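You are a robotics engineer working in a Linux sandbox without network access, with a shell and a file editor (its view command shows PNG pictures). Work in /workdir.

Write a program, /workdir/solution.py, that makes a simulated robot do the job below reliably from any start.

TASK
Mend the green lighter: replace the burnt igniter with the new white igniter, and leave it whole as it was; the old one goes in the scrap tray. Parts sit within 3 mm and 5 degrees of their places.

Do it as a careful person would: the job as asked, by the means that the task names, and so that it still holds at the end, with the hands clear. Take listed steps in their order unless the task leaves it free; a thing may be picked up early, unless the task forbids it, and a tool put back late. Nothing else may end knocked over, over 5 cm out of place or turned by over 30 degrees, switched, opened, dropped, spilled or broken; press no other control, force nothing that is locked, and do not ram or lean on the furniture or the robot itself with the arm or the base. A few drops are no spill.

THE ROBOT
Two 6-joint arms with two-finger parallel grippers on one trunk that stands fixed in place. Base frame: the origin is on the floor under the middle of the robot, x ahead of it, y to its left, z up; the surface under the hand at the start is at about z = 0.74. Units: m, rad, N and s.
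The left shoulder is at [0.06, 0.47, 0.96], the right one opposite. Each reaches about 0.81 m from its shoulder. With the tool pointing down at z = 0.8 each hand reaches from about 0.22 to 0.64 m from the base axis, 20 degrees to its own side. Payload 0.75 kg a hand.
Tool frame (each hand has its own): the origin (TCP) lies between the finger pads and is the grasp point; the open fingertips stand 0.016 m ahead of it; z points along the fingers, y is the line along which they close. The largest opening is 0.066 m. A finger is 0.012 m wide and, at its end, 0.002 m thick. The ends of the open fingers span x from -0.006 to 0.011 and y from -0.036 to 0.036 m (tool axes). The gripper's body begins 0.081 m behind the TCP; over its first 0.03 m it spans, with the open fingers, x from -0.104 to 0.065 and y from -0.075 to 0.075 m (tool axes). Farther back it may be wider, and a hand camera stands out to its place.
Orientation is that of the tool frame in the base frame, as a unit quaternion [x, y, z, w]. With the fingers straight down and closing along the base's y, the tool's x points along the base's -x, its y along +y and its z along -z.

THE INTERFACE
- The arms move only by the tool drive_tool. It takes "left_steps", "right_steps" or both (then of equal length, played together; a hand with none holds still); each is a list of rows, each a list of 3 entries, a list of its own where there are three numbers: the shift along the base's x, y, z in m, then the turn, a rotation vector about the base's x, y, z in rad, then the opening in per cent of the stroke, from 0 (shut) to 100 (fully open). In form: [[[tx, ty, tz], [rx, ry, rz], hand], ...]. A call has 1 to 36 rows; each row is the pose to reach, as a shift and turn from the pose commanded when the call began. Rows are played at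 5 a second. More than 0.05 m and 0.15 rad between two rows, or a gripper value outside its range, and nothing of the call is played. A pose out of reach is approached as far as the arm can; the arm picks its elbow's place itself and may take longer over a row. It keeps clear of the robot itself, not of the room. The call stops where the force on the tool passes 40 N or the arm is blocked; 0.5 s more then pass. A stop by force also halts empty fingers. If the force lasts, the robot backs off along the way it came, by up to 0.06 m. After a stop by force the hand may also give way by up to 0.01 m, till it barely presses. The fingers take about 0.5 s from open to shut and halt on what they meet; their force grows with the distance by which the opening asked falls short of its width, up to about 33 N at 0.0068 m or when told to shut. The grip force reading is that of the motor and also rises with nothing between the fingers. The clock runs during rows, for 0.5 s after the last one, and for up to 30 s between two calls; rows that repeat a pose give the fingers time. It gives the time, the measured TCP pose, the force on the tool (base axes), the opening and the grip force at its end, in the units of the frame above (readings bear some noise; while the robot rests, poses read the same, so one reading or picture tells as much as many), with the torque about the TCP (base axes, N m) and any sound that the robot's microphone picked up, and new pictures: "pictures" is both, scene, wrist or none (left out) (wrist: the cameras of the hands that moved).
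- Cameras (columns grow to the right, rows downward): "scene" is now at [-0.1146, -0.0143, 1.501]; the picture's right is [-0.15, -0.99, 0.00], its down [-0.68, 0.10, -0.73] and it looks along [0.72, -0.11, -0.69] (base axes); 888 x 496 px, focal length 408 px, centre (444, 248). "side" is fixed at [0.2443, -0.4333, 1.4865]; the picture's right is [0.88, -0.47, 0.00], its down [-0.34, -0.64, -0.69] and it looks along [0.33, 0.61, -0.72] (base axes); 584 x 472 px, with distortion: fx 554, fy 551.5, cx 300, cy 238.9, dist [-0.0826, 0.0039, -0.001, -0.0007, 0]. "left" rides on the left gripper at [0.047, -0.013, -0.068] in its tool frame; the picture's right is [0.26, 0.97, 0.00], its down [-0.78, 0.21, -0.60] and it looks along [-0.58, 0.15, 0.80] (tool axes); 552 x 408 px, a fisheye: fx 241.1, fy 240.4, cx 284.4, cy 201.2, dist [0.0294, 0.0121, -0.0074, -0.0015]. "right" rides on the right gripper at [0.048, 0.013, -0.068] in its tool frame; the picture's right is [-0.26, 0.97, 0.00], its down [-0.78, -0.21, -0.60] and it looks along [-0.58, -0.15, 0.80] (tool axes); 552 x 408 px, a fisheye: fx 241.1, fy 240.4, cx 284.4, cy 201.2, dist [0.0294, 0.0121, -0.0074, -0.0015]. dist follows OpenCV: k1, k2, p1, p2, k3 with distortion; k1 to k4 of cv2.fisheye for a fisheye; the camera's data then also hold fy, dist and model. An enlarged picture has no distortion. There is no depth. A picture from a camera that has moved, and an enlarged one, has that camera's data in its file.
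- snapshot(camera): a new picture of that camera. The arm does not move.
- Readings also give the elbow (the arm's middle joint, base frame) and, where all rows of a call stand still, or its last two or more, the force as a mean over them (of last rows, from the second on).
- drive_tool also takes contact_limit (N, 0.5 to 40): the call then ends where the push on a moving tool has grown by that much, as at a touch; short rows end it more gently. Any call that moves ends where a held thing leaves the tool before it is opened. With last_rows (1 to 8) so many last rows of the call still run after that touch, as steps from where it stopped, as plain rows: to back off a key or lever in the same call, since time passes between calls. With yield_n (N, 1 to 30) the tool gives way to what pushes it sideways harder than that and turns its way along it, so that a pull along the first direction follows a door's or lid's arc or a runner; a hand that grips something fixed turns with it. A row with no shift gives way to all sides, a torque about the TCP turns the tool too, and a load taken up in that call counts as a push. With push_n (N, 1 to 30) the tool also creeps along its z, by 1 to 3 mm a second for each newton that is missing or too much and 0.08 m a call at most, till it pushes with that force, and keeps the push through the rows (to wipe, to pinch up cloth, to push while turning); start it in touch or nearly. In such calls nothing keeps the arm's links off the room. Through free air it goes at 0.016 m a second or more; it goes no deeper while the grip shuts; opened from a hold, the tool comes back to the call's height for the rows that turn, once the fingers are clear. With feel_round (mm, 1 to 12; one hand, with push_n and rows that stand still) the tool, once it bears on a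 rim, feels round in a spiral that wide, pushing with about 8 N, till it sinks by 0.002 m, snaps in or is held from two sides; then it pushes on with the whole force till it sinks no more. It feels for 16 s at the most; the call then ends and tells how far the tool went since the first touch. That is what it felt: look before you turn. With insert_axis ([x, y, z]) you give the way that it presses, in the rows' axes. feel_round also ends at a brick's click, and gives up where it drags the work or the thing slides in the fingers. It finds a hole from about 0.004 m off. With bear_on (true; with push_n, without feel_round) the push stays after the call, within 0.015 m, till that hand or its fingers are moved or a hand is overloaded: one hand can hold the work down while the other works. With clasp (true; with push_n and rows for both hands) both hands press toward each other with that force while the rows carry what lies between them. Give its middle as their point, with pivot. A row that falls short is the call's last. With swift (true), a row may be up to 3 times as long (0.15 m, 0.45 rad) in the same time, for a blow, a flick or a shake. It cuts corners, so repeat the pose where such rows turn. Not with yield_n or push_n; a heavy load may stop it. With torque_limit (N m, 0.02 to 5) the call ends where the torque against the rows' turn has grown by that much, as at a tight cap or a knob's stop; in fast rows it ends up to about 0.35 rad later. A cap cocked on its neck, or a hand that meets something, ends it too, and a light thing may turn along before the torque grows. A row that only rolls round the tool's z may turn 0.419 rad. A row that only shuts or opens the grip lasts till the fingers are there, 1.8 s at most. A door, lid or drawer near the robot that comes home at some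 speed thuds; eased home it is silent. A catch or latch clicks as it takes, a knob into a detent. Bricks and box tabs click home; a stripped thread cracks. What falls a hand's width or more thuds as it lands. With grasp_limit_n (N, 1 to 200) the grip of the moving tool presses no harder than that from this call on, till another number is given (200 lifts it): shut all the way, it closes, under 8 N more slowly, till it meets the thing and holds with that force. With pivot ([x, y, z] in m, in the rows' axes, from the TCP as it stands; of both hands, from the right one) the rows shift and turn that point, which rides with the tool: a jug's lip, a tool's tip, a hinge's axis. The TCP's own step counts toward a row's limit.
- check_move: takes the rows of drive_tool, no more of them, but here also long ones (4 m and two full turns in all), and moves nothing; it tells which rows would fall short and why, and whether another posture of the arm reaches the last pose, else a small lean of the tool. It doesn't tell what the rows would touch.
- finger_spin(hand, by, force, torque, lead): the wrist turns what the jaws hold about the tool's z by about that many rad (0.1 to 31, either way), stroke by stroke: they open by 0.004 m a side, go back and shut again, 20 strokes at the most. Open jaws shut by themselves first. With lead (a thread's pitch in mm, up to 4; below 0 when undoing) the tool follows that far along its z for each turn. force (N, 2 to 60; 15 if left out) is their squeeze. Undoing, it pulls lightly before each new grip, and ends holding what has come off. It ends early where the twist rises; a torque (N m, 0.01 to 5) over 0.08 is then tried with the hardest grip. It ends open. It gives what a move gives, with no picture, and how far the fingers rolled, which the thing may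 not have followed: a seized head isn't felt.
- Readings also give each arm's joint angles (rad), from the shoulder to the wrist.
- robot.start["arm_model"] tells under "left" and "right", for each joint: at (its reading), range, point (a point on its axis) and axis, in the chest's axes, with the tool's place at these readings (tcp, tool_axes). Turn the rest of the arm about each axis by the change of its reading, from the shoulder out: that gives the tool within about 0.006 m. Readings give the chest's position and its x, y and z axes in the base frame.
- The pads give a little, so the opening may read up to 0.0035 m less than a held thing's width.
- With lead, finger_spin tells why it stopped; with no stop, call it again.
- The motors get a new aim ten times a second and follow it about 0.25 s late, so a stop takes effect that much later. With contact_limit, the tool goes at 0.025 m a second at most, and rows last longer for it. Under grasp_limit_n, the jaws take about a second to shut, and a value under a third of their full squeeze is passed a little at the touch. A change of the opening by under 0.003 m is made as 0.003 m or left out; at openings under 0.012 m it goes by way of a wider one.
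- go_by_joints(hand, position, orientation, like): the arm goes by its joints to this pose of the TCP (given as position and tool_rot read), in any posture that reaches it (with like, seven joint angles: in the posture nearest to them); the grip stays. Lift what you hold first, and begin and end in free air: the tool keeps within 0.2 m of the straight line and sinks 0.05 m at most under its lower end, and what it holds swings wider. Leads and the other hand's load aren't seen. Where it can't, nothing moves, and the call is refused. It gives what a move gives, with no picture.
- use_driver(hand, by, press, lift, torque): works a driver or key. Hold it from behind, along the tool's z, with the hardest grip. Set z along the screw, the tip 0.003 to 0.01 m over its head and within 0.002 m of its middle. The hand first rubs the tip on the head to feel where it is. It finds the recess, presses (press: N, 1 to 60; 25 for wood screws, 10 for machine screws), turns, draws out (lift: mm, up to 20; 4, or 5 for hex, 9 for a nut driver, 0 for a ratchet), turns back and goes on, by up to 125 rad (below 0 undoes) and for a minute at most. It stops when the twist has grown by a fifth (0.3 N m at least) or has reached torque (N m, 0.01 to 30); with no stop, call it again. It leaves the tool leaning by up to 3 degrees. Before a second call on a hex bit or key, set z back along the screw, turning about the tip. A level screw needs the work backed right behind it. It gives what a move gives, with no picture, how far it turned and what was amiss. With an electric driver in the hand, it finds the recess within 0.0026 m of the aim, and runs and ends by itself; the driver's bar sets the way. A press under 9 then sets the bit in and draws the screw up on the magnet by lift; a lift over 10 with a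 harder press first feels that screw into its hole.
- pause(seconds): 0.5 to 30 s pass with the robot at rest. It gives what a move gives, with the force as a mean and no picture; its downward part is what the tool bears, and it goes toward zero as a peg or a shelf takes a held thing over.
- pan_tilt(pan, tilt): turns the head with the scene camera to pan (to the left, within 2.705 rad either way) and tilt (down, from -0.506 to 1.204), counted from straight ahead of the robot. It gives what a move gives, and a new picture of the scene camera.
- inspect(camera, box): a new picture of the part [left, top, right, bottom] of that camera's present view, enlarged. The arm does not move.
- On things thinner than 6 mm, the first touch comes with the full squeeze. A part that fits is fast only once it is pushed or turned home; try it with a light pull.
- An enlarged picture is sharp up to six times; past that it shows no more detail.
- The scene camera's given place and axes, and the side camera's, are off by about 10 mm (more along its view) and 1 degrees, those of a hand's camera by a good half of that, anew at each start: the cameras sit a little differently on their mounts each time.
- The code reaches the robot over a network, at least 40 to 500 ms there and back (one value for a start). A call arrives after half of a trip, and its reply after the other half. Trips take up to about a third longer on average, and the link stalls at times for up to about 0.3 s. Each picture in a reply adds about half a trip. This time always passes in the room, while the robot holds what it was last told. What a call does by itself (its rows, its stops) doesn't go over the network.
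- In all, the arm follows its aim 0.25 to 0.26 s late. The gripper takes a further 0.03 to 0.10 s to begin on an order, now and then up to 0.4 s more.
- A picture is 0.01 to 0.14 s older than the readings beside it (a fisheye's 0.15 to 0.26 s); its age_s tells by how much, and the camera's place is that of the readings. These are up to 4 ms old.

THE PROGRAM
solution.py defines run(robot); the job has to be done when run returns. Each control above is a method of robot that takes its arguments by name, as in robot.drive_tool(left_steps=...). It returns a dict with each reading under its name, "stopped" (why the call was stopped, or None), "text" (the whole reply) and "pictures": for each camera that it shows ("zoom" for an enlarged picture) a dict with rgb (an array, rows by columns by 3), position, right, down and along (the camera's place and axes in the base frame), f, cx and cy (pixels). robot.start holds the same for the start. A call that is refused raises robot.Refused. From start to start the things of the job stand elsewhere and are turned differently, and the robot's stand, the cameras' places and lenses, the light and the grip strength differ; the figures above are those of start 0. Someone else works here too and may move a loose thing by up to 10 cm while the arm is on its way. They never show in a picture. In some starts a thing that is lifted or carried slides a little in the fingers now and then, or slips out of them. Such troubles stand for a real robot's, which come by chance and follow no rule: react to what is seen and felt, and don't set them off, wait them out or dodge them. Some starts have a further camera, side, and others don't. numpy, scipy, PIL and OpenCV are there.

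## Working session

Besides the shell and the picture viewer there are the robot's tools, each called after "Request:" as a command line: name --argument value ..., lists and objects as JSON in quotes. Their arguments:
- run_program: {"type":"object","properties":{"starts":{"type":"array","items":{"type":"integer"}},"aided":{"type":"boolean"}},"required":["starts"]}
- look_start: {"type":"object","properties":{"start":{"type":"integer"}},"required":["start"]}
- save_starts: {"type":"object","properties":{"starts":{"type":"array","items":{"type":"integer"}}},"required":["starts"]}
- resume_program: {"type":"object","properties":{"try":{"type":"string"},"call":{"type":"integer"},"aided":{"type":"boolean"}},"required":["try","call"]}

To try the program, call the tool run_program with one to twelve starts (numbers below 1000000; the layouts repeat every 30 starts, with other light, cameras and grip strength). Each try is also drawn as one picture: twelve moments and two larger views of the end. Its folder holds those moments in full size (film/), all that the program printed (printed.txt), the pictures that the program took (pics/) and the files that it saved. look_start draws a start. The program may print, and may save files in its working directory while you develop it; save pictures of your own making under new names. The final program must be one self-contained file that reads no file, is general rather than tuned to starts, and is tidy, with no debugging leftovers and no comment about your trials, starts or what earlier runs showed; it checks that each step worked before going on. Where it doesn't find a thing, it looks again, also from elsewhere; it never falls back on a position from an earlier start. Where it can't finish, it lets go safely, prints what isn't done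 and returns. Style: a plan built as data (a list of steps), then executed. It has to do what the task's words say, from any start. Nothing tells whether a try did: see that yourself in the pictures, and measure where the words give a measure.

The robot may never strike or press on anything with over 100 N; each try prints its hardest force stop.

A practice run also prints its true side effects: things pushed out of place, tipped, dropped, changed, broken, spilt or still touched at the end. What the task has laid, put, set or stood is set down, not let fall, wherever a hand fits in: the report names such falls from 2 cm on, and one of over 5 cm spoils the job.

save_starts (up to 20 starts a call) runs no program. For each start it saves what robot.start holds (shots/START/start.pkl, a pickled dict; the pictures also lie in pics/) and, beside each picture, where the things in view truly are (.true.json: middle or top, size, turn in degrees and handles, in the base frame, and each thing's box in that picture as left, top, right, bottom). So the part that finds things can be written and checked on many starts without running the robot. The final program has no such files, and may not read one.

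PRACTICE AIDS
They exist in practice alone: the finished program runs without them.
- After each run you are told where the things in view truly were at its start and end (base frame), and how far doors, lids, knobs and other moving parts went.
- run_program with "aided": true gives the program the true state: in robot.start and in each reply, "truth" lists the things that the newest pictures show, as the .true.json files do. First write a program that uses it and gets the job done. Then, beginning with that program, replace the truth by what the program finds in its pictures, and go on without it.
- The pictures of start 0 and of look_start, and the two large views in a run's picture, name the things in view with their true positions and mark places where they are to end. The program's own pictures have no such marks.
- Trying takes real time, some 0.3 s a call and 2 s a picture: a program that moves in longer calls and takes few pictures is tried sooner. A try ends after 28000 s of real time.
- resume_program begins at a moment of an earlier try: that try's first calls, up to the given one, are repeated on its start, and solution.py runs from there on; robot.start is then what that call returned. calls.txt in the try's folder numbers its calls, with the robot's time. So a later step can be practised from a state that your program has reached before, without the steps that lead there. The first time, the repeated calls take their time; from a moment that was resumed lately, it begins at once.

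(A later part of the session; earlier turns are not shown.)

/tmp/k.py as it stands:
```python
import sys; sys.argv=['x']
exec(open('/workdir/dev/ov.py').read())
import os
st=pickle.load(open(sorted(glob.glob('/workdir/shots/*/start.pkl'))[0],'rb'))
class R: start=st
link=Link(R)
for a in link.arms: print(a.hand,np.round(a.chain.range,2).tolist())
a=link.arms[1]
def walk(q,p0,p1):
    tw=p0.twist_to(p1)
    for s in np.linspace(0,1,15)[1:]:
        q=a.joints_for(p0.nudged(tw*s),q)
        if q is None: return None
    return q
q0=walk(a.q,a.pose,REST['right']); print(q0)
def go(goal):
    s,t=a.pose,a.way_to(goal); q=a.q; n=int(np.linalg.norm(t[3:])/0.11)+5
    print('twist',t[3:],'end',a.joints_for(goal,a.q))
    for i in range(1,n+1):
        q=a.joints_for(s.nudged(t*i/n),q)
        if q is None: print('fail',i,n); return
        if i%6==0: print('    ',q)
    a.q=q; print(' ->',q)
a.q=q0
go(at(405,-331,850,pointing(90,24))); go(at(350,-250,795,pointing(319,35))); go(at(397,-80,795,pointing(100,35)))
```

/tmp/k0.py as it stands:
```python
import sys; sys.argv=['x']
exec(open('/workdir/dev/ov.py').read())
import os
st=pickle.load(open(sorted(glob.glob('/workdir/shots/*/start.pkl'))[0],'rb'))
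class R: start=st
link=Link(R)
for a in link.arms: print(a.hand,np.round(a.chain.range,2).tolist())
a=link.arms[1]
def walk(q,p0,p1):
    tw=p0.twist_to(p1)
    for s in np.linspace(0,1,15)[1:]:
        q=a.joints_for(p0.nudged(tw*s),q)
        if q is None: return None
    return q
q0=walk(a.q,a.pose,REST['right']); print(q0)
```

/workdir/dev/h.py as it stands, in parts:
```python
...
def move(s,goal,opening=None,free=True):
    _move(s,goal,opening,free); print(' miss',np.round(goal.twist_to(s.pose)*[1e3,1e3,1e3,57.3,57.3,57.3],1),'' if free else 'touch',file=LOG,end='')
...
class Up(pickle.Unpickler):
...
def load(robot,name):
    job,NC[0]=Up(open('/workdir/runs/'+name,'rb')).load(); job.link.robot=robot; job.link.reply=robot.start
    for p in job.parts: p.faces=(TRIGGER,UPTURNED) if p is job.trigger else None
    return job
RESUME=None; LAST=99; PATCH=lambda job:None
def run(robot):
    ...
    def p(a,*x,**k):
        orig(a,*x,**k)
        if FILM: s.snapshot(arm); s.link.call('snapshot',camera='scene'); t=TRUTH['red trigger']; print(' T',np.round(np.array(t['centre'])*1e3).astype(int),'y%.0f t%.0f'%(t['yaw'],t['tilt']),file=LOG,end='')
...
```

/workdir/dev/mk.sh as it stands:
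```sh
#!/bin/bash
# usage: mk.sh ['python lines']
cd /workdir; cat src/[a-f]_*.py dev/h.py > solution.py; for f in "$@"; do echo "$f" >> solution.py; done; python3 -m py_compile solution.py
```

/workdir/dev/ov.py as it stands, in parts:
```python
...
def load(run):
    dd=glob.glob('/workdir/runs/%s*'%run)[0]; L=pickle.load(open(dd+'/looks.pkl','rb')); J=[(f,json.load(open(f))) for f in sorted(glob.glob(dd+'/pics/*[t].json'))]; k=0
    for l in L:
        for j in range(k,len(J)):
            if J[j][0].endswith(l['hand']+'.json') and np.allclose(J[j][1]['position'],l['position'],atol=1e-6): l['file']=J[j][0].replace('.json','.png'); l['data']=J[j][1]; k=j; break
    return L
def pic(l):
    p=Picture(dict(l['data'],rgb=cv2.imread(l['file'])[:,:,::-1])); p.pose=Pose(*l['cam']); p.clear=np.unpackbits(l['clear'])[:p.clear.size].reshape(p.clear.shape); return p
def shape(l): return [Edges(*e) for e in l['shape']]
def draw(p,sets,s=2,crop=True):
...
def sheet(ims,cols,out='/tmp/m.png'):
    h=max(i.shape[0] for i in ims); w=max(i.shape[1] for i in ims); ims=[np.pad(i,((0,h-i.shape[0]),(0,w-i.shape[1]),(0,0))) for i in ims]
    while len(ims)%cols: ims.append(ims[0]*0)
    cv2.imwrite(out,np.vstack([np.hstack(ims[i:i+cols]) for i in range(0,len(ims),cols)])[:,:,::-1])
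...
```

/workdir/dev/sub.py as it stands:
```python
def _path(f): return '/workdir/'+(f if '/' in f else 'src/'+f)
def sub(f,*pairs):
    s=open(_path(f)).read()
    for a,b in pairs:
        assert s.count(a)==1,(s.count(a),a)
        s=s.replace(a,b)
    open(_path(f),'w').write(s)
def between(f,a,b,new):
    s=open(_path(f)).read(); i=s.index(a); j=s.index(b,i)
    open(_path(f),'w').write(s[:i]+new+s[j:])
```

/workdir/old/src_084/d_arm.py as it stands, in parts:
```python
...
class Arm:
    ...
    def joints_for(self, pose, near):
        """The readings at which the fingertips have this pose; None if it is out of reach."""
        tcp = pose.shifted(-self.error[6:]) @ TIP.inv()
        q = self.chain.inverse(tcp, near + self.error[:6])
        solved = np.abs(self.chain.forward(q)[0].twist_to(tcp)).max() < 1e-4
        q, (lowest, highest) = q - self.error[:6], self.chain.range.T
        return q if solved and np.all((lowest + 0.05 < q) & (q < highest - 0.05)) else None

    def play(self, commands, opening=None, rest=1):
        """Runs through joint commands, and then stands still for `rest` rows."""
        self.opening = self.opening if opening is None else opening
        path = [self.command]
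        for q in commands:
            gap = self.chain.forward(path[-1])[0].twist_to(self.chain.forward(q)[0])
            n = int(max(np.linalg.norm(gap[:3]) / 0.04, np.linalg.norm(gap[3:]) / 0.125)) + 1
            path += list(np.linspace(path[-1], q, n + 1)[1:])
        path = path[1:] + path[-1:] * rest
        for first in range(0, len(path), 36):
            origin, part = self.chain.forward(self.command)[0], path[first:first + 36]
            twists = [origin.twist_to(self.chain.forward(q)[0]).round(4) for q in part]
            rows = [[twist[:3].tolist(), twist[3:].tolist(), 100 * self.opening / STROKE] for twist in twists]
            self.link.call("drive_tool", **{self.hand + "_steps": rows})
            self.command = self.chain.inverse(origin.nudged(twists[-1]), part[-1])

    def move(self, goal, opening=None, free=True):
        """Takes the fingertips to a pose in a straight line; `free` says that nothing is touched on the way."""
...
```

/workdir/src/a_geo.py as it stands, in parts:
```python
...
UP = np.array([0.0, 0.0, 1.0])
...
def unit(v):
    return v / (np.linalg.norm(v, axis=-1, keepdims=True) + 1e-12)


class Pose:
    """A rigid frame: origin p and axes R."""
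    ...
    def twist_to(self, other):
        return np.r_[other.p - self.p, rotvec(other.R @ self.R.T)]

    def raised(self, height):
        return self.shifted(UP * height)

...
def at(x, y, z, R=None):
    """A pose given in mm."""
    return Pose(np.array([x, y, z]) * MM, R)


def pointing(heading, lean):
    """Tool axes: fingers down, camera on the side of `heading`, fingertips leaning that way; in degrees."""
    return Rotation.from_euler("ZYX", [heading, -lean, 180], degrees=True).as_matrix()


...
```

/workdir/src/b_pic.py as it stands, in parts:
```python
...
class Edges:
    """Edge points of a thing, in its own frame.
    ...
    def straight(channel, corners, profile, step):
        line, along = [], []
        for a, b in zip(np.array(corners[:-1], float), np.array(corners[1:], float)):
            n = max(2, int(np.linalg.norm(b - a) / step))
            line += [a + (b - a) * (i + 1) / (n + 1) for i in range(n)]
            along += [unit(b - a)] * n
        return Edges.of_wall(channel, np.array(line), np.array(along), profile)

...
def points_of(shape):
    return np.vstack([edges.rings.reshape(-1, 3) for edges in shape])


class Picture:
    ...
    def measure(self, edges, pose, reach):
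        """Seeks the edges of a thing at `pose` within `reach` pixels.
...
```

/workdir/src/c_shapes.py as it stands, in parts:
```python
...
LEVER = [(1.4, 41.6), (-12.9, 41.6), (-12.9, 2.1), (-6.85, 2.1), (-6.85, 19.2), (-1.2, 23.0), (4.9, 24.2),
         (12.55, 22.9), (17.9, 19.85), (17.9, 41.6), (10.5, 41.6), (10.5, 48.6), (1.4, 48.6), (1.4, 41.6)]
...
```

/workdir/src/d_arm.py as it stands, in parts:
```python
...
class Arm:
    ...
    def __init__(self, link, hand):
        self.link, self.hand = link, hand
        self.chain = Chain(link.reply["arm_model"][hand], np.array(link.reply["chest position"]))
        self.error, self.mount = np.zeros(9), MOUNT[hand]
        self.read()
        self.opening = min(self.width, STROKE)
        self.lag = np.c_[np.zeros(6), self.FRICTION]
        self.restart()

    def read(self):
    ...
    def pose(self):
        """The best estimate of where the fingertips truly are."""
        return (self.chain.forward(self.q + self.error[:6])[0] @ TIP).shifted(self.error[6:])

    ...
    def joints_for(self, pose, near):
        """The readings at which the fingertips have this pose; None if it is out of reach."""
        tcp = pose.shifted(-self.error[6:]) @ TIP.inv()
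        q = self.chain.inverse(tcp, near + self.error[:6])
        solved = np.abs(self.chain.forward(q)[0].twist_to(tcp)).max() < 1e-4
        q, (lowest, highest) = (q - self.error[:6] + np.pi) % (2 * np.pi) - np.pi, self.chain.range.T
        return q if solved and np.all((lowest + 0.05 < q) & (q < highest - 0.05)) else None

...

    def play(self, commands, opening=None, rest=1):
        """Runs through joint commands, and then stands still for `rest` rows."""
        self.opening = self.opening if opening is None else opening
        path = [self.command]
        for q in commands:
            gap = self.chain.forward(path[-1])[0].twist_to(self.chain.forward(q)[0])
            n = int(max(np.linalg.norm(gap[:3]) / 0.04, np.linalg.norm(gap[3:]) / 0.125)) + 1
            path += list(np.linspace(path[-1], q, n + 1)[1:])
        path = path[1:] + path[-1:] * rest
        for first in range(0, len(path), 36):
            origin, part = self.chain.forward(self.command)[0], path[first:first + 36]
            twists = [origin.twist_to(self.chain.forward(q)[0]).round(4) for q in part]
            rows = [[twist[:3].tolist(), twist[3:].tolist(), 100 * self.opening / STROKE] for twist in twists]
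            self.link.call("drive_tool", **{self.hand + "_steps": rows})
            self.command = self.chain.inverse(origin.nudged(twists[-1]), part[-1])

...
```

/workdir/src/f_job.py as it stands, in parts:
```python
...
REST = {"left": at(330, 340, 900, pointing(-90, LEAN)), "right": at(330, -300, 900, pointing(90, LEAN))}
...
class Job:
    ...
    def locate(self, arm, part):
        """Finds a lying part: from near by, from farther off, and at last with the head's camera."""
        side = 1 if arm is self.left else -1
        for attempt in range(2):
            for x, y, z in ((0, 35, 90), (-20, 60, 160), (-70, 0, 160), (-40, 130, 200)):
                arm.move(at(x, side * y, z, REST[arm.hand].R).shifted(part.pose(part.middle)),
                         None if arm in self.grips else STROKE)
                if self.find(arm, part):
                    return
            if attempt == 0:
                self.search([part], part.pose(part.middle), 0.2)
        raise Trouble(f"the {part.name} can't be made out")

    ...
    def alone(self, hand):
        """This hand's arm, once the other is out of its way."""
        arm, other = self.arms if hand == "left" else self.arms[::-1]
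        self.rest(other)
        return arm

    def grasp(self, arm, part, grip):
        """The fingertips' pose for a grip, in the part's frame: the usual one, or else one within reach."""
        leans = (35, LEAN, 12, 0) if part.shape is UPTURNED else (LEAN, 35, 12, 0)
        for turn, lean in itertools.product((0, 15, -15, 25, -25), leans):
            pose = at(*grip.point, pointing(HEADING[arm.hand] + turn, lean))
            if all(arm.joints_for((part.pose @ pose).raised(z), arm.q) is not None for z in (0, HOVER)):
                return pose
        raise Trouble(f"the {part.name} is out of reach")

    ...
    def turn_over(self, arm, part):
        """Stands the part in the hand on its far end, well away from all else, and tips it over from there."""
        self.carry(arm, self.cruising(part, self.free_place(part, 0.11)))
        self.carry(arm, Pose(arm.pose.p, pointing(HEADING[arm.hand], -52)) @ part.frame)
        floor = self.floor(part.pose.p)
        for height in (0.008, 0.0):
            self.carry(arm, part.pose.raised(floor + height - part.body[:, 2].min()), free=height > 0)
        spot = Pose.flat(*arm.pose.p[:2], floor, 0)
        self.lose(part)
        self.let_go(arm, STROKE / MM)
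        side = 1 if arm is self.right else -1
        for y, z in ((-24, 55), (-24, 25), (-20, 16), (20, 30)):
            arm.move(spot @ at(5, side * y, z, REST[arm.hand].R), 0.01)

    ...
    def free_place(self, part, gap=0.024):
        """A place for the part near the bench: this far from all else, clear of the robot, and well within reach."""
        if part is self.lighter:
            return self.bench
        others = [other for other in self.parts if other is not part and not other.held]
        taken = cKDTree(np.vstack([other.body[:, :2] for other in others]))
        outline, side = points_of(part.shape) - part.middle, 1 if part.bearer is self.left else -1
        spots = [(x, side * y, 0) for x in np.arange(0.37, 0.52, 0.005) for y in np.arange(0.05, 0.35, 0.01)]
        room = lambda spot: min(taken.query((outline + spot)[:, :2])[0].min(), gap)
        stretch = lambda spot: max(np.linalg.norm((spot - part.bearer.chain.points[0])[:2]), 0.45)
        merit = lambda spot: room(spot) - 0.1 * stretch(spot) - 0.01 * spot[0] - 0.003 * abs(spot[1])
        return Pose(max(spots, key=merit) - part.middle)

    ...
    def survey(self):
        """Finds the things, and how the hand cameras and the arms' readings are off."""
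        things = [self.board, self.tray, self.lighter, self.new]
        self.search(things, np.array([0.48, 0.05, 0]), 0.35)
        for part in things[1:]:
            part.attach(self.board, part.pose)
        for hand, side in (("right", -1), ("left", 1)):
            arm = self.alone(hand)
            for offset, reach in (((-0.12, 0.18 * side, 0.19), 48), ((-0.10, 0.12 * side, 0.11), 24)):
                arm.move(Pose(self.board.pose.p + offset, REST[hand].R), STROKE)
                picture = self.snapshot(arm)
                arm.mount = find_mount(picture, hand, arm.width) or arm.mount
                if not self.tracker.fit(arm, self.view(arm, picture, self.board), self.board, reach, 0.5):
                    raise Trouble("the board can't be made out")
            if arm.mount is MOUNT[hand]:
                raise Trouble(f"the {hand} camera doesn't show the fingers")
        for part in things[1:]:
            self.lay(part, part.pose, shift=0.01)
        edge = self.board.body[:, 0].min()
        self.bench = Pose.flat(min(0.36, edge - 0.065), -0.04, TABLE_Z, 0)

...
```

```bash
cd /workdir; python3 - <<'E'
exec(open('/workdir/dev/sub.py').read())
between('d_arm.py','        q, (lowest, highest) = (q','    def play','''        q, (lowest, highest) = q - self.error[:6], self.chain.range.T
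        bent = q[4] > 0.15  # a straight wrist would flip over
        return q if solved and bent and np.all((lowest + 0.05 < q) & (q < highest - 0.05)) else None

    def roll_for(self, pose):
        """About how far the wrist is rolled at this pose: the angle from the hand's camera to the shoulder."""
        inward, heading = self.chain.points[0] - pose.p, np.cross(UP, pose.R[:, 1])
        return np.arctan2(np.cross(heading, inward)[2], heading @ inward)

    def reaches(self, pose):
        return self.joints_for(pose, np.r_[self.q[:3], 0, 1.2, self.roll_for(pose)]) is not None

    def way_to(self, goal):
        """The twist that takes the fingertips to a pose: the long way round, if the wrist would pass its end."""
        twist = self.pose.twist_to(goal)
        if (self.roll_for(goal) - self.roll_for(self.pose)) * twist[5] > 1:
            twist[3:] -= 2 * np.pi * unit(twist[3:])
        return twist

''')
sub('f_job.py',('arm.joints_for((part.pose @ pose).raised(z), arm.q) is not None for','arm.reaches((part.pose @ pose).raised(z)) for'))
E
python3 /tmp/k.py; cp /tmp/k0.py /tmp/k.py; cat >> /tmp/k.py <<'E'
for a,h in zip(link.arms,(-90,90)):
  print(a.hand,a.q,a.roll_for(a.pose)); q0=walk(a.q,a.pose,REST[a.hand]); a.q=q0; print(q0,a.roll_for(a.pose))
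  for pos in {'right':[(370,-250,750),(370,-320,750),(300,-80,750),(370,-10,750),(485,-135,760),(325,-5,760)],'left':[(572,198,760),(485,285,760),(360,10,750),(370,20,750),(372,190,750),(315,10,750),(470,200,760),(300,300,750)]}[a.hand]:
    for lean in (35,24,12,0):
      ok=[hh for hh in range(-180,180,5) if a.reaches(at(*pos,pointing(h+hh,lean)))]
      runs=np.split(ok,np.where(np.diff(ok)>5)[0]+1); p=at(*pos,pointing(h,lean)); q=walk(q0,REST[a.hand],p)
      print('  ',pos,lean,[(int(r[0]),int(r[-1])) for r in runs if len(r)],None if q is None else round(q[4],2),a.reaches(p))
E
python3 /tmp/k.py
```

```text
left [[-3.05, 3.05], [-1.82, 1.22], [0.03, 3.11], [-3.05, 3.05], [-1.83, 2.2], [-3.05, 3.05]]
right [[-3.05, 3.05], [-1.82, 1.22], [0.03, 3.11], [-3.05, 3.05], [-1.83, 2.2], [-3.05, 3.05]]
[ 0.2881 -0.0881  2.2537  0.5143  0.9177  1.553 ]
twist [-0.  0.  0.] end [0.141  0.2088 2.0703 0.5512 0.8794 1.3505]
 -> [0.141  0.2088 2.0703 0.5512 0.8794 1.3506]
twist [-0.1742  0.3823  3.9704] end None
     [0.2081 0.3696 1.8445 0.3929 1.1688 1.0101]
     [0.3325 0.509  1.6482 0.2137 1.391  0.6816]
     [0.4857 0.6018 1.534  0.0184 1.5151 0.3338]
     [ 0.648   0.6302  1.5387 -0.1865  1.5131 -0.0216]
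     [ 0.8031  0.5943  1.662  -0.3891  1.3858 -0.3526]
     [ 0.9318  0.5119  1.8672 -0.595   1.1621 -0.6411]
 -> [ 0.9991  0.4255  2.0646 -0.7911  0.9259 -0.8503]
twist [-0.     -0.     -3.8223] end None
     [ 0.9484  0.634   1.6501 -0.4805  1.3055 -0.6553]
     [ 0.8504  0.8272  1.2637 -0.2256  1.6229 -0.3456]
     [0.7411 0.9563 1.0049 0.0466 1.7903 0.0742]
     [0.6447 0.952  1.0135 0.3183 1.7024 0.5263]
     [0.5857 0.8313 1.2554 0.5468 1.3925 0.9061]
     [0.5962 0.6821 1.5538 0.7602 0.973  1.2341]
 -> [0.6383 0.6193 1.6792 0.8619 0.7431 1.4088]
left [[-3.05, 3.05], [-1.82, 1.22], [0.03, 3.11], [-3.05, 3.05], [-1.83, 2.2], [-3.05, 3.05]]
right [[-3.05, 3.05], [-1.82, 1.22], [0.03, 3.11], [-3.05, 3.05], [-1.83, 2.2], [-3.05, 3.05]]
[ 0.2881 -0.0881  2.2537  0.5143  0.9177  1.553 ]
left [0.6022 0.0306 1.4393 0.     1.683  0.6018] -0.6063954910054924
[ 0.1461 -0.1144  2.2835  0.5097  0.9724  1.4246] -2.019508526657469
   (572, 198, 760) 35 [(-25, -20)] 0.98 False
   (572, 198, 760) 24 [(-30, -20)] 1.01 False
   (572, 198, 760) 12 [(-40, -20), (165, 165)] 1.11 False
   (572, 198, 760) 0 [(-180, -20), (165, 175)] 1.29 False
   (485, 285, 760) 35 [(-180, -130), (-100, -15), (165, 175)] 0.84 False
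   (485, 285, 760) 24 [(-180, -15), (165, 175)] 0.78 False
   (485, 285, 760) 12 [(-180, -20), (165, 175)] 0.8 False
   (485, 285, 760) 0 [(-180, -20), (165, 175)] 0.89 False
   (360, 10, 750) 35 [(-65, -35)] 0.47 False
   (360, 10, 750) 24 [(-75, -35)] 0.59 False
   (360, 10, 750) 12 [(-180, -170), (-120, -35), (150, 175)] 0.83 False
   (360, 10, 750) 0 [(-180, -35), (150, 175)] 1.13 False
   (370, 20, 750) 35 [(-65, -30)] 0.49 False
   (370, 20, 750) 24 [(-80, -35)] 0.6 False
   (370, 20, 750) 12 [(-180, -155), (-135, -35), (150, 175)] 0.83 False
   (370, 20, 750) 0 [(-180, -35), (150, 175)] 1.12 False
   (372, 190, 750) 35 [(-180, -25), (155, 175)] 0.57 False
   (372, 190, 750) 24 [(-180, -25), (155, 175)] 0.51 False
   (372, 190, 750) 12 [(-180, -25), (155, 175)] 0.58 False
   (372, 190, 750) 0 [(-180, -30), (155, 175)] 0.76 False
   (315, 10, 750) 35 [(-80, -35)] 0.39 False
   (315, 10, 750) 24 [(-100, -35), (145, 160)] 0.5 False
   (315, 10, 750) 12 [(-180, -35), (145, 175)] 0.75 False
   (315, 10, 750) 0 [(-180, -35), (150, 175)] 1.05 False
   (470, 200, 760) 35 [(-180, -170), (-75, -20), (160, 175)] 0.74 False
   (470, 200, 760) 24 [(-180, -20), (160, 175)] 0.73 False
   (470, 200, 760) 12 [(-180, -25), (160, 175)] 0.81 False
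   (470, 200, 760) 0 [(-180, -25), (160, 175)] 0.97 False
   (300, 300, 750) 35 [(-180, -20), (160, 175)] 0.61 False
   (300, 300, 750) 24 [(-180, -25), (160, 175)] 0.45 False
   (300, 300, 750) 12 [(-180, -25), (160, 175)] 0.39 False
   (300, 300, 750) 0 [(-180, -25), (160, 175)] 0.5 False
right [1.0811 0.4764 0.8931 0.0022 1.7839 1.0789] 1.0847678927845459
[ 0.2881 -0.0881  2.2537  0.5143  0.9177  1.553 ] 2.1333173208772367
   (370, -250, 750) 35 [(-180, -70), (-45, 175)] 0.63 True
   (370, -250, 750) 24 [(-180, -75), (-35, 175)] 0.52 True
   (370, -250, 750) 12 [(-180, -60), (-50, 175)] 0.54 True
   (370, -250, 750) 0 [(-180, -65), (-45, 175)] 0.68 True
   (370, -320, 750) 35 [(-180, -75), (-55, 175)] 0.7 True
   (370, -320, 750) 24 [(-180, -80), (-45, 175)] 0.57 True
   (370, -320, 750) 12 [(-180, -70), (-60, 175)] 0.52 True
   (370, -320, 750) 0 [(-180, -75), (-55, 175)] 0.6 True
   (300, -80, 750) 35 [(-180, -45), (-25, 140), (155, 175)] 0.4 True
   (300, -80, 750) 24 [(-180, -35), (-25, 175)] 0.4 True
   (300, -80, 750) 12 [(-180, -40), (-25, 175)] 0.59 True
   (300, -80, 750) 0 [(-180, -40), (-20, 175)] 0.85 True
   (370, -10, 750) 35 [(-130, -45), (-25, 60)] 0.49 True
   (370, -10, 750) 24 [(-140, -40), (-30, 70)] 0.61 True
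   (370, -10, 750) 12 [(-175, -45), (-25, 105)] 0.85 True
   (370, -10, 750) 0 [(-180, -45), (-25, 175)] 1.15 True
   (485, -135, 760) 35 [(-155, -65), (-40, 50)] 0.74 True
   (485, -135, 760) 24 [(-170, -60), (-45, 65)] 0.78 True
   (485, -135, 760) 12 [(-180, -60), (-45, 175)] 0.92 True
   (485, -135, 760) 0 [(-180, -60), (-40, 175)] 1.12 True
   (325, -5, 760) 35 [(-135, -40), (-15, 75)] 0.42 True
   (325, -5, 760) 24 [(-155, -35), (-25, 95)] 0.54 True
   (325, -5, 760) 12 [(-180, -40), (-20, 175)] 0.8 True
   (325, -5, 760) 0 [(-180, -40), (-20, 175)] 1.1 True
```

```bash
cd /workdir; grep -n "side" src/f_job.py src/d_arm.py; python3 - <<'E'
exec(open('/workdir/dev/sub.py').read())
sub('d_arm.py',('np.r_[self.q[:3], 0, 1.2, self.roll_for(pose)]','np.r_[self.q[:3], 0, 1.2, -self.side * self.roll_for(pose)]'),
('self.link, self.hand = link, hand','self.link, self.hand, self.side = link, hand, 1 if hand == "left" else -1'))
sub('f_job.py',('''        side = 1 if arm is self.left else -1
        for attempt in range(2):''','''        for attempt in range(2):'''),
('arm.move(at(x, side * y, z, REST[arm.hand].R).shifted','arm.move(at(x, arm.side * y, z, REST[arm.hand].R).shifted'),
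('''        side = 1 if arm is self.right else -1
''',''),('at(5, side * y, z,','at(5, -arm.side * y, z,'),
('outline, side = points_of(part.shape) - part.middle, 1 if part.bearer is self.left else -1','outline, side = points_of(part.shape) - part.middle, part.bearer.side'),
('''        for hand, side in (("right", -1), ("left", 1)):
            arm = self.alone(hand)
            for offset, reach in (((-0.12, 0.18 * side, 0.19), 48), ((-0.10, 0.12 * side, 0.11), 24)):''','''        for hand in ("right", "left"):
            arm = self.alone(hand)
            for offset, reach in (((-0.12, 0.18 * arm.side, 0.19), 48), ((-0.10, 0.12 * arm.side, 0.11), 24)):'''))
sub('dev/h.py',("    return job\nRESUME","    job.left.side,job.right.side=1,-1\n    return job\nRESUME"))
E
python3 /tmp/k.py | sed -n 4,38p
```

```text
src/f_job.py:148:        side = 1 if arm is self.left else -1
src/f_job.py:151:                arm.move(at(x, side * y, z, REST[arm.hand].R).shifted(part.pose(part.middle)),
src/f_job.py:266:            raise Trouble(f"the {part.name} lay upside down")
src/f_job.py:278:        side = 1 if arm is self.right else -1
src/f_job.py:280:            arm.move(spot @ at(5, side * y, z, REST[arm.hand].R), 0.01)
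src/f_job.py:312:        outline, side = points_of(part.shape) - part.middle, 1 if part.bearer is self.left else -1
src/f_job.py:313:        spots = [(x, side * y, 0) for x in np.arange(0.37, 0.52, 0.005) for y in np.arange(0.05, 0.35, 0.01)]
src/f_job.py:418:        for hand, side in (("right", -1), ("left", 1)):
src/f_job.py:420:            for offset, reach in (((-0.12, 0.18 * side, 0.19), 48), ((-0.10, 0.12 * side, 0.11), 24)):
src/f_job.py:495:    def put_aside(self, hand, name):
src/f_job.py:511:    def insert(self, arm, part, entry, slack, aside=None):
src/f_job.py:515:        above it. A part that would hide the lighter is held `aside` for the look.
src/f_job.py:519:        sights = [part] if aside else [part, self.lighter]
src/f_job.py:522:            self.carry(arm, self.cruising(part, seat() @ aside if aside else seat()))
src/f_job.py:524:            if aside:
src/f_job.py:624:    ("put the cover aside", Job.put_aside, "left", "cover"),
src/f_job.py:625:    ("take the trigger out", Job.put_aside, "right", "trigger"),
src/d_arm.py:52:        for side in (-1, 1):
src/d_arm.py:53:            cuts = [finger_section(self.width, side, up, 0.6 * max(0, up - 0.035)) for up in heights]
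left [0.6022 0.0306 1.4393 0.     1.683  0.6018] -0.6063954910054924
[ 0.1461 -0.1144  2.2835  0.5097  0.9724  1.4246] -2.019508526657469
   (572, 198, 760) 35 [(-25, 145)] 0.98 True
   (572, 198, 760) 24 [(-30, 55), (70, 155)] 1.01 True
   (572, 198, 760) 12 [(-40, 55), (70, 165)] 1.11 True
   (572, 198, 760) 0 [(-180, 50), (70, 175)] 1.29 True
   (485, 285, 760) 35 [(-180, -130), (-100, 55), (80, 175)] 0.84 True
   (485, 285, 760) 24 [(-180, 60), (70, 175)] 0.78 True
   (485, 285, 760) 12 [(-180, 60), (75, 175)] 0.8 True
   (485, 285, 760) 0 [(-180, 55), (75, 175)] 0.89 True
   (360, 10, 750) 35 [(-65, 20), (45, 130)] 0.47 True
   (360, 10, 750) 24 [(-75, 25), (40, 145)] 0.59 True
   (360, 10, 750) 12 [(-180, -170), (-120, 25), (40, 175)] 0.83 True
   (360, 10, 750) 0 [(-180, 25), (45, 175)] 1.13 True
   (370, 20, 750) 35 [(-65, 20), (45, 135)] 0.49 True
   (370, 20, 750) 24 [(-80, 30), (40, 145)] 0.6 True
   (370, 20, 750) 12 [(-180, -155), (-135, 25), (45, 175)] 0.83 True
   (370, 20, 750) 0 [(-180, 25), (45, 175)] 1.12 True
   (372, 190, 750) 35 [(-180, 40), (60, 175)] 0.57 True
   (372, 190, 750) 24 [(-180, 35), (60, 175)] 0.51 True
   (372, 190, 750) 12 [(-180, 40), (55, 175)] 0.58 True
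   (372, 190, 750) 0 [(-180, 40), (60, 175)] 0.76 True
   (315, 10, 750) 35 [(-80, 15), (45, 140)] 0.39 True
   (315, 10, 750) 24 [(-100, 25), (35, 160)] 0.5 True
   (315, 10, 750) 12 [(-180, 20), (35, 175)] 0.75 True
   (315, 10, 750) 0 [(-180, 20), (40, 175)] 1.05 True
   (470, 200, 760) 35 [(-180, -170), (-75, 45), (70, 175)] 0.74 True
   (470, 200, 760) 24 [(-180, 50), (60, 175)] 0.73 True
   (470, 200, 760) 12 [(-180, 50), (65, 175)] 0.81 True
   (470, 200, 760) 0 [(-180, 45), (65, 175)] 0.97 True
   (300, 300, 750) 35 [(-180, 45), (70, 175)] 0.61 True
   (300, 300, 750) 24 [(-180, 45), (70, 175)] 0.45 True
   (300, 300, 750) 12 [(-180, 50), (60, 175)] 0.39 True
   (300, 300, 750) 0 [(-180, 45), (65, 175)] 0.5 True
right [1.0811 0.4764 0.8931 0.0022 1.7839 1.0789] 1.0847678927845459
```

```bash
cd /workdir; bash dev/mk.sh "RESUME=('084_start96',8)" 'LAST=8;FILM=True' 'def PATCH(j): flip(j,400,-110,10)'; awk 'length>120' src/*.py
```

```text
(no output)
```

Request:
resume_program --try "084_start96" --call 220 --aided true

```text
start 96: the program ran to its end; ended at 564 s after 209 calls; force stops 0; side effects: gl shell was pushed out of place; picture: runs/094_start96/film.png
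truly, at the start (base frame, m): white igniter middle [0.485, 0.285, 0.757], turned -90.0 degrees; red trigger middle [0.574, 0.172, 0.764], turned -90.0 degrees; green case cover middle [0.572, 0.202, 0.771], turned -90.0 degrees; nose collar middle [0.565, 0.116, 0.764], turned 88.0 degrees; scrap tray top [0.485, -0.135, 0.755], turned -90.0 degrees; scrap tray middle [0.485, -0.135, 0.762], turned -90.0 degrees; gas lighter board middle [0.555, 0.12, 0.745], turned -90.0 degrees; green lighter middle [0.572, 0.146, 0.76], turned -90.0 degrees
truly, at the end (base frame, m): gas tank middle [0.365, 0.068, 0.752], turned -93.0 degrees; white igniter middle [0.376, 0.023, 0.755], turned -92.0 degrees; red trigger middle [0.371, -0.016, 0.753], turned -92.0 degrees; green case cover middle [0.372, 0.21, 0.746], turned -90.0 degrees; nose collar middle [0.355, -0.164, 0.752], turned 1.0 degrees; burnt igniter middle [0.486, -0.133, 0.761], turned -90.0 degrees; scrap tray top [0.488, -0.135, 0.755], turned -91.0 degrees; green lighter middle [0.367, -0.041, 0.749], turned -92.0 degrees; scrap tray middle [0.488, -0.135, 0.762], turned -91.0 degrees; gas lighter board middle [0.555, 0.12, 0.745], turned -90.0 degrees
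flipped: False [401.8 -246.7 736.1][1.5 -0.7 84.4]
flipped: False [449.2 -261.8 740.1][3.3 -0.1 109.4]
flipped: True [342.7 -227.4 741.9][3.9 4.2 -130.2]
laid at call 328
TROUBLE 8 call 386 the trigger lay upside down
8@328 9@429 cpu 7
```

```bash
cd /workdir; grep -v "board r" runs/094_start96/log.txt | sed 's/ e\[[^]]*\]//' | sed -E 's/TRUTH.*(red trigg[^|]*).*(scrap tra[^|]*).*/TRUTH \1 \2/' | cut -c1-170 > /tmp/l; grep -n TRUTH /tmp/l; sed -n '/=== 8/,$p' /tmp/l | head -84; grep -n -E "F\[[^]]*[1-9][0-9]" /tmp/l
```

```text
27:   TRUTH red trigg [373 -243 747] y-5 t0  scrap tra [485 -135 762] y-90 t0 
56:   TRUTH red trigg [424 -271 747] y18 t0  scrap tra [485 -135 762] y-90 t0 
93:   TRUTH red trigg [361 -249 747] y140 t180  scrap tra [485 -135 762] y-90 t0 
120:   TRUTH red trigg [399 -86 747] y-80 t180  scrap tra [488 -135 762] y-91 t0 
155:   TRUTH red trigg [369 -313 747] y89 t0  scrap tra [488 -135 762] y-91 t0 
203:   TRUTH red trigg [371 -16 754] y-92 t1  scrap tra [488 -135 762] y-91 t0 
209:   TRUTH red trigg [371 -16 753] y-92 t0  scrap tra [488 -135 762] y-91 t0 
=== 8 fit the trigger (call 328)
  #329 t451 R n2 tip[400.1 -120.7 852.8] F[6 6 -3] w65.8  miss [-0.0 0.1 0.8 -0.1 -0.0 0.4] 
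    seek trigger 0.71 [401.2 -109.6 734.0][0.0 0.0 9.8]
    fit[57] #330 R trigger r4 ok 0.73 n111 chi2 d[0.6 0.3 4.8 5.2 -0.0 -0.5] tipd[-0.0 -0.1 -0.4] [401.8 -109.5 738.4][5.1 -0.5 9.4]
  #331 t455 R n4 tip[402.1 -82.5 808.1] F[-8 -5 2] w40.9  miss [2.9 -2.3 0.5 -0.1 -0.6 -1.1] 
    fit[58] #332 R trigger r4 ok 0.72 n109 chi1 d[1.3 0.9 -0.5 0.6 -2.7 -0.8] tipd[-0.2 -0.2 0.3] [402.9 -108.8 738.2][5.5 -3.2 8.7]
  #333 t457 R n2 tip[398.3 -80.2 782.2] F[3 0 3] w40.9  miss [-1.2 -0.7 -1.2 -0.1 0.0 -0.2] 
    fit[60] #334 R trigger r4 ok 0.80 n121 chi2 d[-0.6 0.3 -1.9 0.1 0.9 0.0] tipd[0.1 0.3 1.0] [402.2 -108.0 737.1][5.7 -2.4 8.7]
  #335 t458 R n2 tip[398.7 -79.8 768.9] F[-7 -4 3] w40.9  miss [-0.3 -1.0 -0.2 -0.1 -0.3 -0.0] 
  #336 t460 R n2 tip[399.2 -79.1 761.5] F[-4 -2 4] w40.9  miss [0.3 -0.3 1.5 0.4 -0.1 -0.3] touch
  #337 t461 R n2 tip[399.5 -80.1 756.2] F[-6 -5 4] w40.9  miss [0.5 -1.2 0.1 -0.1 0.3 -0.7] touch
    fit[62] #338 R trigger r4 ok 0.78 n118 chi12 d[-0.2 -0.5 -0.6 -3.9 0.5 0.1] tipd[0.1 0.6 1.6] [401.8 -107.9 737.5][2.0 -1.5 8.8]
  #339 t462 R n2 tip[398.3 -76.5 767.5] F[-1 -1 -5] w40.9  miss [-0.4 1.0 -0.3 -0.1 0.2 0.1] 
  #340 t463 R n2 tip[397.5 -77.5 758.0] F[2 1 3] w40.9  miss [-1.2 0.0 -0.8 0.1 -0.0 -0.0] touch
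  #341 t464 R n2 tip[398.5 -77.6 754.3] F[-7 -4 3] w40.9  miss [-0.2 -0.0 -0.5 0.2 -0.0 0.1] touch
    fit[64] #342 R trigger r4 ok 0.81 n123 chi1 d[-0.0 0.3 -0.8 -0.1 0.2 0.4] tipd[0.1 0.1 0.6] [401.5 -107.5 737.1][1.8 -1.3 9.2]
  #343 t467 R n5 tip[399.4 -76.9 754.8] F[-6 -4 3] w29.8 
    fit[66] #344 R trigger(held) r4 ok 0.78 n83 chi2 d[1.0 0.7 -1.4 -0.0 0.6 0.3] tipd[0.0 0.0 0.0] [402.2 -106.8 735.8][1.9 -0.8 9.4]
  #345 t468 R n2 tip[400.2 -76.9 759.1] F[4 5 -7] w29.8  miss [0.8 0.0 0.3 0.0 -0.1 -0.0] touch
  #346 t469 R n2 tip[399.3 -77.4 765.1] F[5 6 -6] w29.8  miss [-0.1 -0.4 -1.7 0.3 -0.1 0.1] touch
  #347 t471 R n3 tip[398.5 -78.8 797.5] F[4 3 -5] w29.8  miss [-0.9 -1.9 -0.5 -0.2 0.1 0.1] 
  #348 t472 R n5 tip[389.8 -155.9 800.7] F[8 6 -5] w29.7  T [391 -165 791] y-84 t177 miss [0.8 1.5 3.3 0.3 -0.1 -0.1] 
  #351 t475 R n5 tip[381.6 -233.7 801.8] F[6 3 -6] w29.7  T [383 -243 793] y-88 t177 miss [2.2 2.5 4.6 0.3 -0.5 -0.1] 
  #354 t477 R n5 tip[371.1 -313.1 800.8] F[6 1 -6] w29.7  T [373 -324 792] y-91 t176 miss [1.2 1.7 3.7 0.8 -0.8 0.1] 
  #357 t482 R n16 tip[364.9 -320.0 794.8] F[-6 -6 4] w29.7  T [363 -331 797] y41 t87 miss [-6.2 -6.9 -6.0 -2.5 3.8 0.6] 
  #360 t484 R n3 tip[363.1 -321.0 765.6] F[-4 -3 3] w29.7  T [361 -333 767] y43 t86 miss [-1.8 -1.0 -0.4 -0.4 0.2 -0.1] 
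  #363 t486 R n2 tip[362.8 -320.7 761.2] F[-5 -4 9] w29.7  T [361 -332 763] y57 t84 miss [-0.3 0.3 3.2 -0.1 -0.1 0.1] touch
  #366 t489 R n5 tip[362.9 -320.5 761.1] F[-1 -1 2] w65.7  T [369 -313 747] y89 t0
  #369 t491 R n2 tip[363.6 -320.3 774.2] F[5 6 -6] w65.7  T [369 -313 747] y89 t0 miss [0.7 0.2 1.1 0.3 -0.1 0.1] touch
  #372 t492 R n2 tip[363.8 -320.3 794.4] F[6 6 -6] w65.7  T [369 -313 747] y89 t0 miss [0.9 0.2 1.4 0.3 -0.3 0.1] 
  #375 t497 R n14 tip[372.6 -347.2 800.3] F[1 0 2] w10.2  T [369 -313 747] y89 t0 miss [4.8 -2.5 5.3 -1.1 -1.1 -2.1] 
  #378 t499 R n3 tip[365.7 -346.2 765.5] F[2 1 3] w10.2  T [369 -313 747] y89 t0 miss [-2.1 -1.5 0.5 0.1 0.2 -0.4] 
  #381 t501 R n2 tip[367.1 -340.2 756.0] F[-5 -1 4] w10.2  T [369 -313 747] y89 t0 miss [-0.7 0.5 0.0 0.0 -0.0 0.1] 
  #384 t503 R n3 tip[369.8 -299.3 770.0] F[1 -1 -6] w10.2  T [369 -313 747] y89 t0 miss [2.0 1.4 -0.0 -0.3 -0.2 0.1] 
   TRUTH red trigg [369 -313 747] y89 t0  scrap tra [488 -135 762] y-91 t0 
!!! TROUBLE the trigger lay upside down
  #387 t506 R n5 tip[370.0 -299.6 770.3] F[-4 0 -1] w22.2 
  #388 t507 R n2 tip[371.8 -299.4 783.0] F[-1 0 -6] w22.2  miss [1.8 0.3 0.7 -0.0 0.1 0.0] touch
  #389 t508 R n2 tip[370.5 -299.3 792.8] F[4 2 -5] w22.2  miss [0.5 0.3 -0.2 -0.0 0.2 0.1] 
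=== 8 fit the trigger (call 389)
  #390 t510 R n5 tip[340.3 -370.0 851.0] F[8 0 -4] w66.0  miss [3.1 1.7 6.0 0.6 -1.0 0.5] 
    seek trigger 0.83 [368.5 -283.4 734.0][-0.0 -0.0 -180.0]
    fit[69] #391 R trigger r4 ok 0.95 n145 chi1 d[-1.6 -1.2 4.1 -0.9 5.0 -1.1] tipd[0.3 0.1 -0.4] [367.3 -284.5 737.7][7.7 1.4 178.7]
  #392 t519 R n30 tip[358.0 -318.8 795.7] F[8 5 -3] w40.9  miss [-7.7 -3.6 -9.1 0.3 5.3 -0.1] 
    fit[70] #393 R trigger r4 ok 0.89 n122 chi3 d[4.0 0.8 -1.5 0.8 -2.4 -0.1] tipd[-1.5 -0.1 0.4] [369.5 -283.7 736.6][4.3 0.0 178.7]
  #394 t521 R n3 tip[367.0 -315.1 779.0] F[2 1 3] w40.9  miss [-0.9 0.0 -0.1 0.3 0.6 -0.0] 
    fit[72] #395 R trigger r4 ok 0.91 n139 chi0 d[0.8 -0.2 -0.2 -0.0 -1.2 -0.0] tipd[-0.1 0.0 -0.0] [371.0 -284.4 736.3][2.5 0.0 178.6]
  #396 t523 R n2 tip[367.3 -315.6 765.9] F[3 1 3] w40.9  miss [-0.5 -0.3 0.3 0.2 -0.0 0.3] 
  #397 t524 R n2 tip[367.1 -314.8 756.1] F[-5 -4 4] w40.9  miss [-0.8 0.4 -0.5 0.2 0.3 0.3] touch
  #398 t525 R n2 tip[367.5 -314.4 751.9] F[-4 -2 3] w40.9  miss [-0.3 0.8 -0.7 0.3 0.1 0.1] touch
    fit[74] #399 R trigger r4 ok 1.00 n152 chi0 d[0.3 0.2 -0.1 0.3 -0.7 0.0] tipd[-0.0 -0.0 0.0] [370.8 -284.1 736.0][1.5 -0.5 178.6]
  #400 t527 R n5 tip[367.9 -314.3 751.9] F[-2 -1 5] w29.8 
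    fit[76] #401 R trigger(held) r4 ok 0.92 n107 chi0 d[-0.0 0.1 -0.1 0.0 -0.3 0.0] tipd[0.0 0.0 0.0] [370.8 -284.0 735.9][1.0 -0.6 178.6]
  #402 t529 R n2 tip[368.1 -312.0 755.2] F[0 -1 -6] w29.8  miss [0.2 2.3 -0.7 0.6 -0.1 -0.1] touch
  #403 t530 R n2 tip[368.9 -312.7 762.7] F[0 -1 -6] w29.8  miss [1.0 1.6 -1.2 0.3 -0.1 -0.0] touch
  #404 t531 R n3 tip[369.4 -311.5 794.8] F[-1 -1 -6] w29.8  miss [1.5 2.7 -0.2 0.4 -0.3 -0.1] 
  #405 t534 R n9 tip[368.9 -239.4 790.7] F[-8 -6 2] w29.8  miss [-1.0 -3.2 -4.2 -0.6 -1.1 -0.5] 
  #406 t536 R n9 tip[369.0 -161.1 792.0] F[-8 -6 1] w29.8  miss [-1.3 -0.4 -3.0 -0.7 -0.5 -0.3] 
  #407 t539 R n9 tip[370.6 -85.8 792.0] F[10 8 -5] w29.8  miss [-0.2 -0.4 -3.1 -1.1 -0.6 0.4] 
  #408 t541 R n9 tip[370.6 -11.4 793.9] F[-6 -7 3] w29.8  miss [-0.8 -1.4 -1.3 -1.4 0.1 -0.3] 
    seek lighter 0.82 [368.8 -40.1 740.0][0.0 0.0 -1.2]
    fit[79] #409 R lighter r4 ok 0.99 n114 chi1 d[-1.4 0.1 1.7 0.1 0.0 -0.9] tipd[0.5 0.0 -1.7] [367.9 -40.1 740.0][0.0 0.0 -2.2]
  #410 t543 R n2 tip[373.0 -10.4 792.8] F[7 9 -4] w29.8  miss [1.5 -0.4 -2.4 -0.3 0.3 0.0] 
    fit[80] #411 R trigger(held) r4 ok 0.99 n115 chi1 d[0.2 0.4 0.6 0.9 -0.2 0.0] tipd[0.0 0.0 0.0] [369.6 -40.2 777.3][0.6 0.1 -2.1]
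    fit[81] #411 R lighter r4 ok 0.99 n118 chi0 d[-0.2 0.1 -0.2 -0.0 0.0 -0.0] tipd[0.0 0.1 0.2] [367.7 -39.9 740.0][-0.0 0.0 -2.2]
  #412 t545 R n3 tip[370.0 -10.7 774.8] F[2 0 3] w29.8  miss [-1.3 -0.8 2.7 -0.0 -0.0 -0.2] 
    fit[83] #413 R trigger(held) r4 ok 0.99 n115 chi0 d[0.2 0.1 0.1 0.3 -0.2 -0.1] tipd[0.0 0.0 0.0] [366.6 -40.5 759.8][0.3 -0.2 -2.4]
    fit[84] #413 R lighter r4 ok 0.99 n106 chi1 d[0.2 -0.1 0.4 -0.0 0.0 -0.1] tipd[-0.0 -0.0 -0.4] [368.0 -39.9 740.0][-0.0 0.0 -2.3]
  #414 t546 R n2 tip[369.5 -10.2 762.8] F[-5 -6 2] w29.8  miss [-1.5 -0.1 -0.0 -0.3 0.1 0.0] 
  #415 t548 R n2 tip[370.6 -10.0 767.2] F[2 4 -5] w29.8  miss [-0.4 0.1 -0.6 -0.1 0.0 0.1] 
  #416 t549 R n2 tip[373.4 -9.3 765.4] F[-1 -1 2] w29.8  miss [2.4 0.8 2.6 0.3 -0.5 -0.1] 
  #417 t550 R n2 tip[372.4 -9.5 768.1] F[2 4 -5] w29.8  miss [1.4 0.5 0.3 0.1 -0.3 -0.2] 
  #418 t551 R n2 tip[371.6 -8.6 764.0] F[-2 -3 3] w29.8  miss [0.6 1.4 1.2 0.3 -0.1 0.3] 
  #419 t552 R n2 tip[369.9 -10.2 764.9] F[6 6 -4] w29.8  miss [-1.1 -0.1 -2.9 -0.2 0.4 -0.1] 
  #420 t553 R n2 tip[369.5 -11.9 762.3] F[-4 -3 1] w29.8  miss [-1.5 -1.9 -0.6 -0.3 0.2 -0.1] 
  #421 t554 R n2 tip[371.2 -8.6 767.8] F[0 -1 -5] w29.8  miss [0.2 1.4 0.0 -0.2 0.2 -0.1] 
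  #422 t556 R n2 tip[370.3 -8.7 762.9] F[1 2 2] w29.8  miss [-0.7 1.3 0.1 0.2 0.0 0.2] 
  #423 t557 R n2 tip[370.8 -11.6 764.3] F[2 3 -6] w29.8  miss [-0.2 -1.5 -3.5 -0.4 0.3 -0.1] 
  #424 t558 R n2 tip[371.8 -8.9 756.7] F[2 1 6] w29.8  miss [0.8 1.1 3.4 0.3 -0.6 -0.2] touch
    fit[86] #425 R trigger(held) r4 ok 1.00 n116 chi0 d[-0.0 -0.0 0.5 -0.1 0.1 0.1] tipd[0.0 0.0 0.0] [368.6 -38.8 742.2][0.3 -0.5 -2.4]
    fit[87] #425 R lighter r4 ok 0.99 n107 chi0 d[0.0 -0.1 -0.0 -0.0 0.0 -0.1] tipd[0.0 0.1 0.0] [367.8 -40.0 740.0][-0.0 0.0 -2.3]
   SEAT [0.6 1.2 2.3] [0.8 1.3 2.2][0.3 -0.5 -0.0]
   TRUTH red trigg [371 -16 754] y-92 t1  scrap tra [488 -135 762] y-91 t0 
  #426 t561 R n5 tip[372.2 -9.1 756.6] F[-2 -3 0] w40.9 
39:  #254 t327 R n2 tip[370.7 -238.1 768.2] F[10 4 -6] w40.6  miss [0.2 -1.2 -0.8 0.1 -0.2 -0.2] 
50:  #265 t344 R n2 tip[399.2 -280.1 829.6] F[-6 -12 14] w29.8  miss [-0.8 -0.1 4.6 -0.6 0.2 -0.6] 
51:  #266 t346 R n5 tip[398.6 -279.7 830.0] F[-5 -9 14] w49.8 
60:  #272 t364 R n19 tip[417.6 -269.4 805.6] F[-12 -6 2] w40.8  miss [-3.4 0.5 -5.9 2.9 2.2 -0.4] 
68:  #280 t370 R n2 tip[422.4 -267.9 768.5] F[10 4 -6] w40.8  miss [0.5 -0.1 -2.9 -0.2 -0.2 -0.0] 
76:  #288 t378 R n2 tip[420.4 -267.1 770.1] F[11 6 -6] w40.8  miss [-1.6 0.7 -1.3 -0.1 0.1 -0.3] 
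77:  #289 t379 R n2 tip[421.2 -267.6 764.1] F[-10 -4 4] w40.8  miss [-0.8 0.2 1.7 -0.1 0.1 -0.0] touch
83:  #295 t385 R n2 tip[421.9 -268.2 771.6] F[13 5 -5] w29.8  miss [-0.2 -0.8 -0.7 0.1 0.0 0.0] touch
87:  #299 t396 R n2 tip[399.3 -281.1 832.3] F[-7 -14 20] w29.8  miss [-0.7 -1.1 7.3 -0.7 0.3 -0.8] 
88:  #300 t398 R n5 tip[398.9 -280.9 832.4] F[-8 -13 21] w49.8 
108:  #318 t432 R n19 tip[386.0 -175.7 784.4] F[-11 -10 2] w29.8  miss [4.8 -10.7 -11.0 -3.8 -3.1 -2.6] 
179:  #407 t539 R n9 tip[370.6 -85.8 792.0] F[10 8 -5] w29.8  miss [-0.2 -0.4 -3.1 -1.1 -0.6 0.4] 
```

```bash
cd /workdir; cat > /tmp/s.py <<'E'
import sys; sys.argv=['x']
exec(open('/workdir/dev/ov.py').read())
L=load('094'); ims=[]
for i in (57,58,60,62,64,66):
    l=L[i]; p=pic(l); pose=Pose(*l['pose']); out=[]
    for top in (21,19,18,17,16,15,14,13,12):
        e=Edges.straight("red",[(5-x,y) for x,y in LEVER[-4:][::-1]],[(0,top)],1.0); X,sl,off,f=p.measure(e,pose,6); out.append('%d:%.1f'%(top,np.median(off[7:13]) if len(off)>12 else 99))
    print(i,*out); ims.append(draw(p,[(shape(l),pose)],4))
sheet(ims,3)
E
python3 /tmp/s.py
```

```text
57 21:-4.4 19:-3.9 18:-3.7 17:-3.5 16:-3.3 15:-3.1 14:-2.9 13:-2.7 12:-2.5
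58 21:-5.6 19:-5.1 18:-4.8 17:-4.5 16:-4.2 15:-4.0 14:-3.7 13:-3.4 12:-3.2
60 21:-6.5 19:-6.5 18:-6.5 17:-6.1 16:-5.7 15:-5.3 14:-5.0 13:-4.6 12:-4.3
62 21:0.4 19:-6.5 18:-6.5 17:-6.5 16:-6.5 15:-6.2 14:-5.5 13:-4.8 12:-4.1
64 21:-6.5 19:-6.5 18:-6.5 17:-6.5 16:-5.9 15:-5.3 14:-4.6 13:-4.0 12:-3.4
66 21:-6.5 19:-6.5 18:-6.5 17:-6.3 16:-5.6 15:-5.0 14:-4.4 13:-3.8 12:-3.2
```

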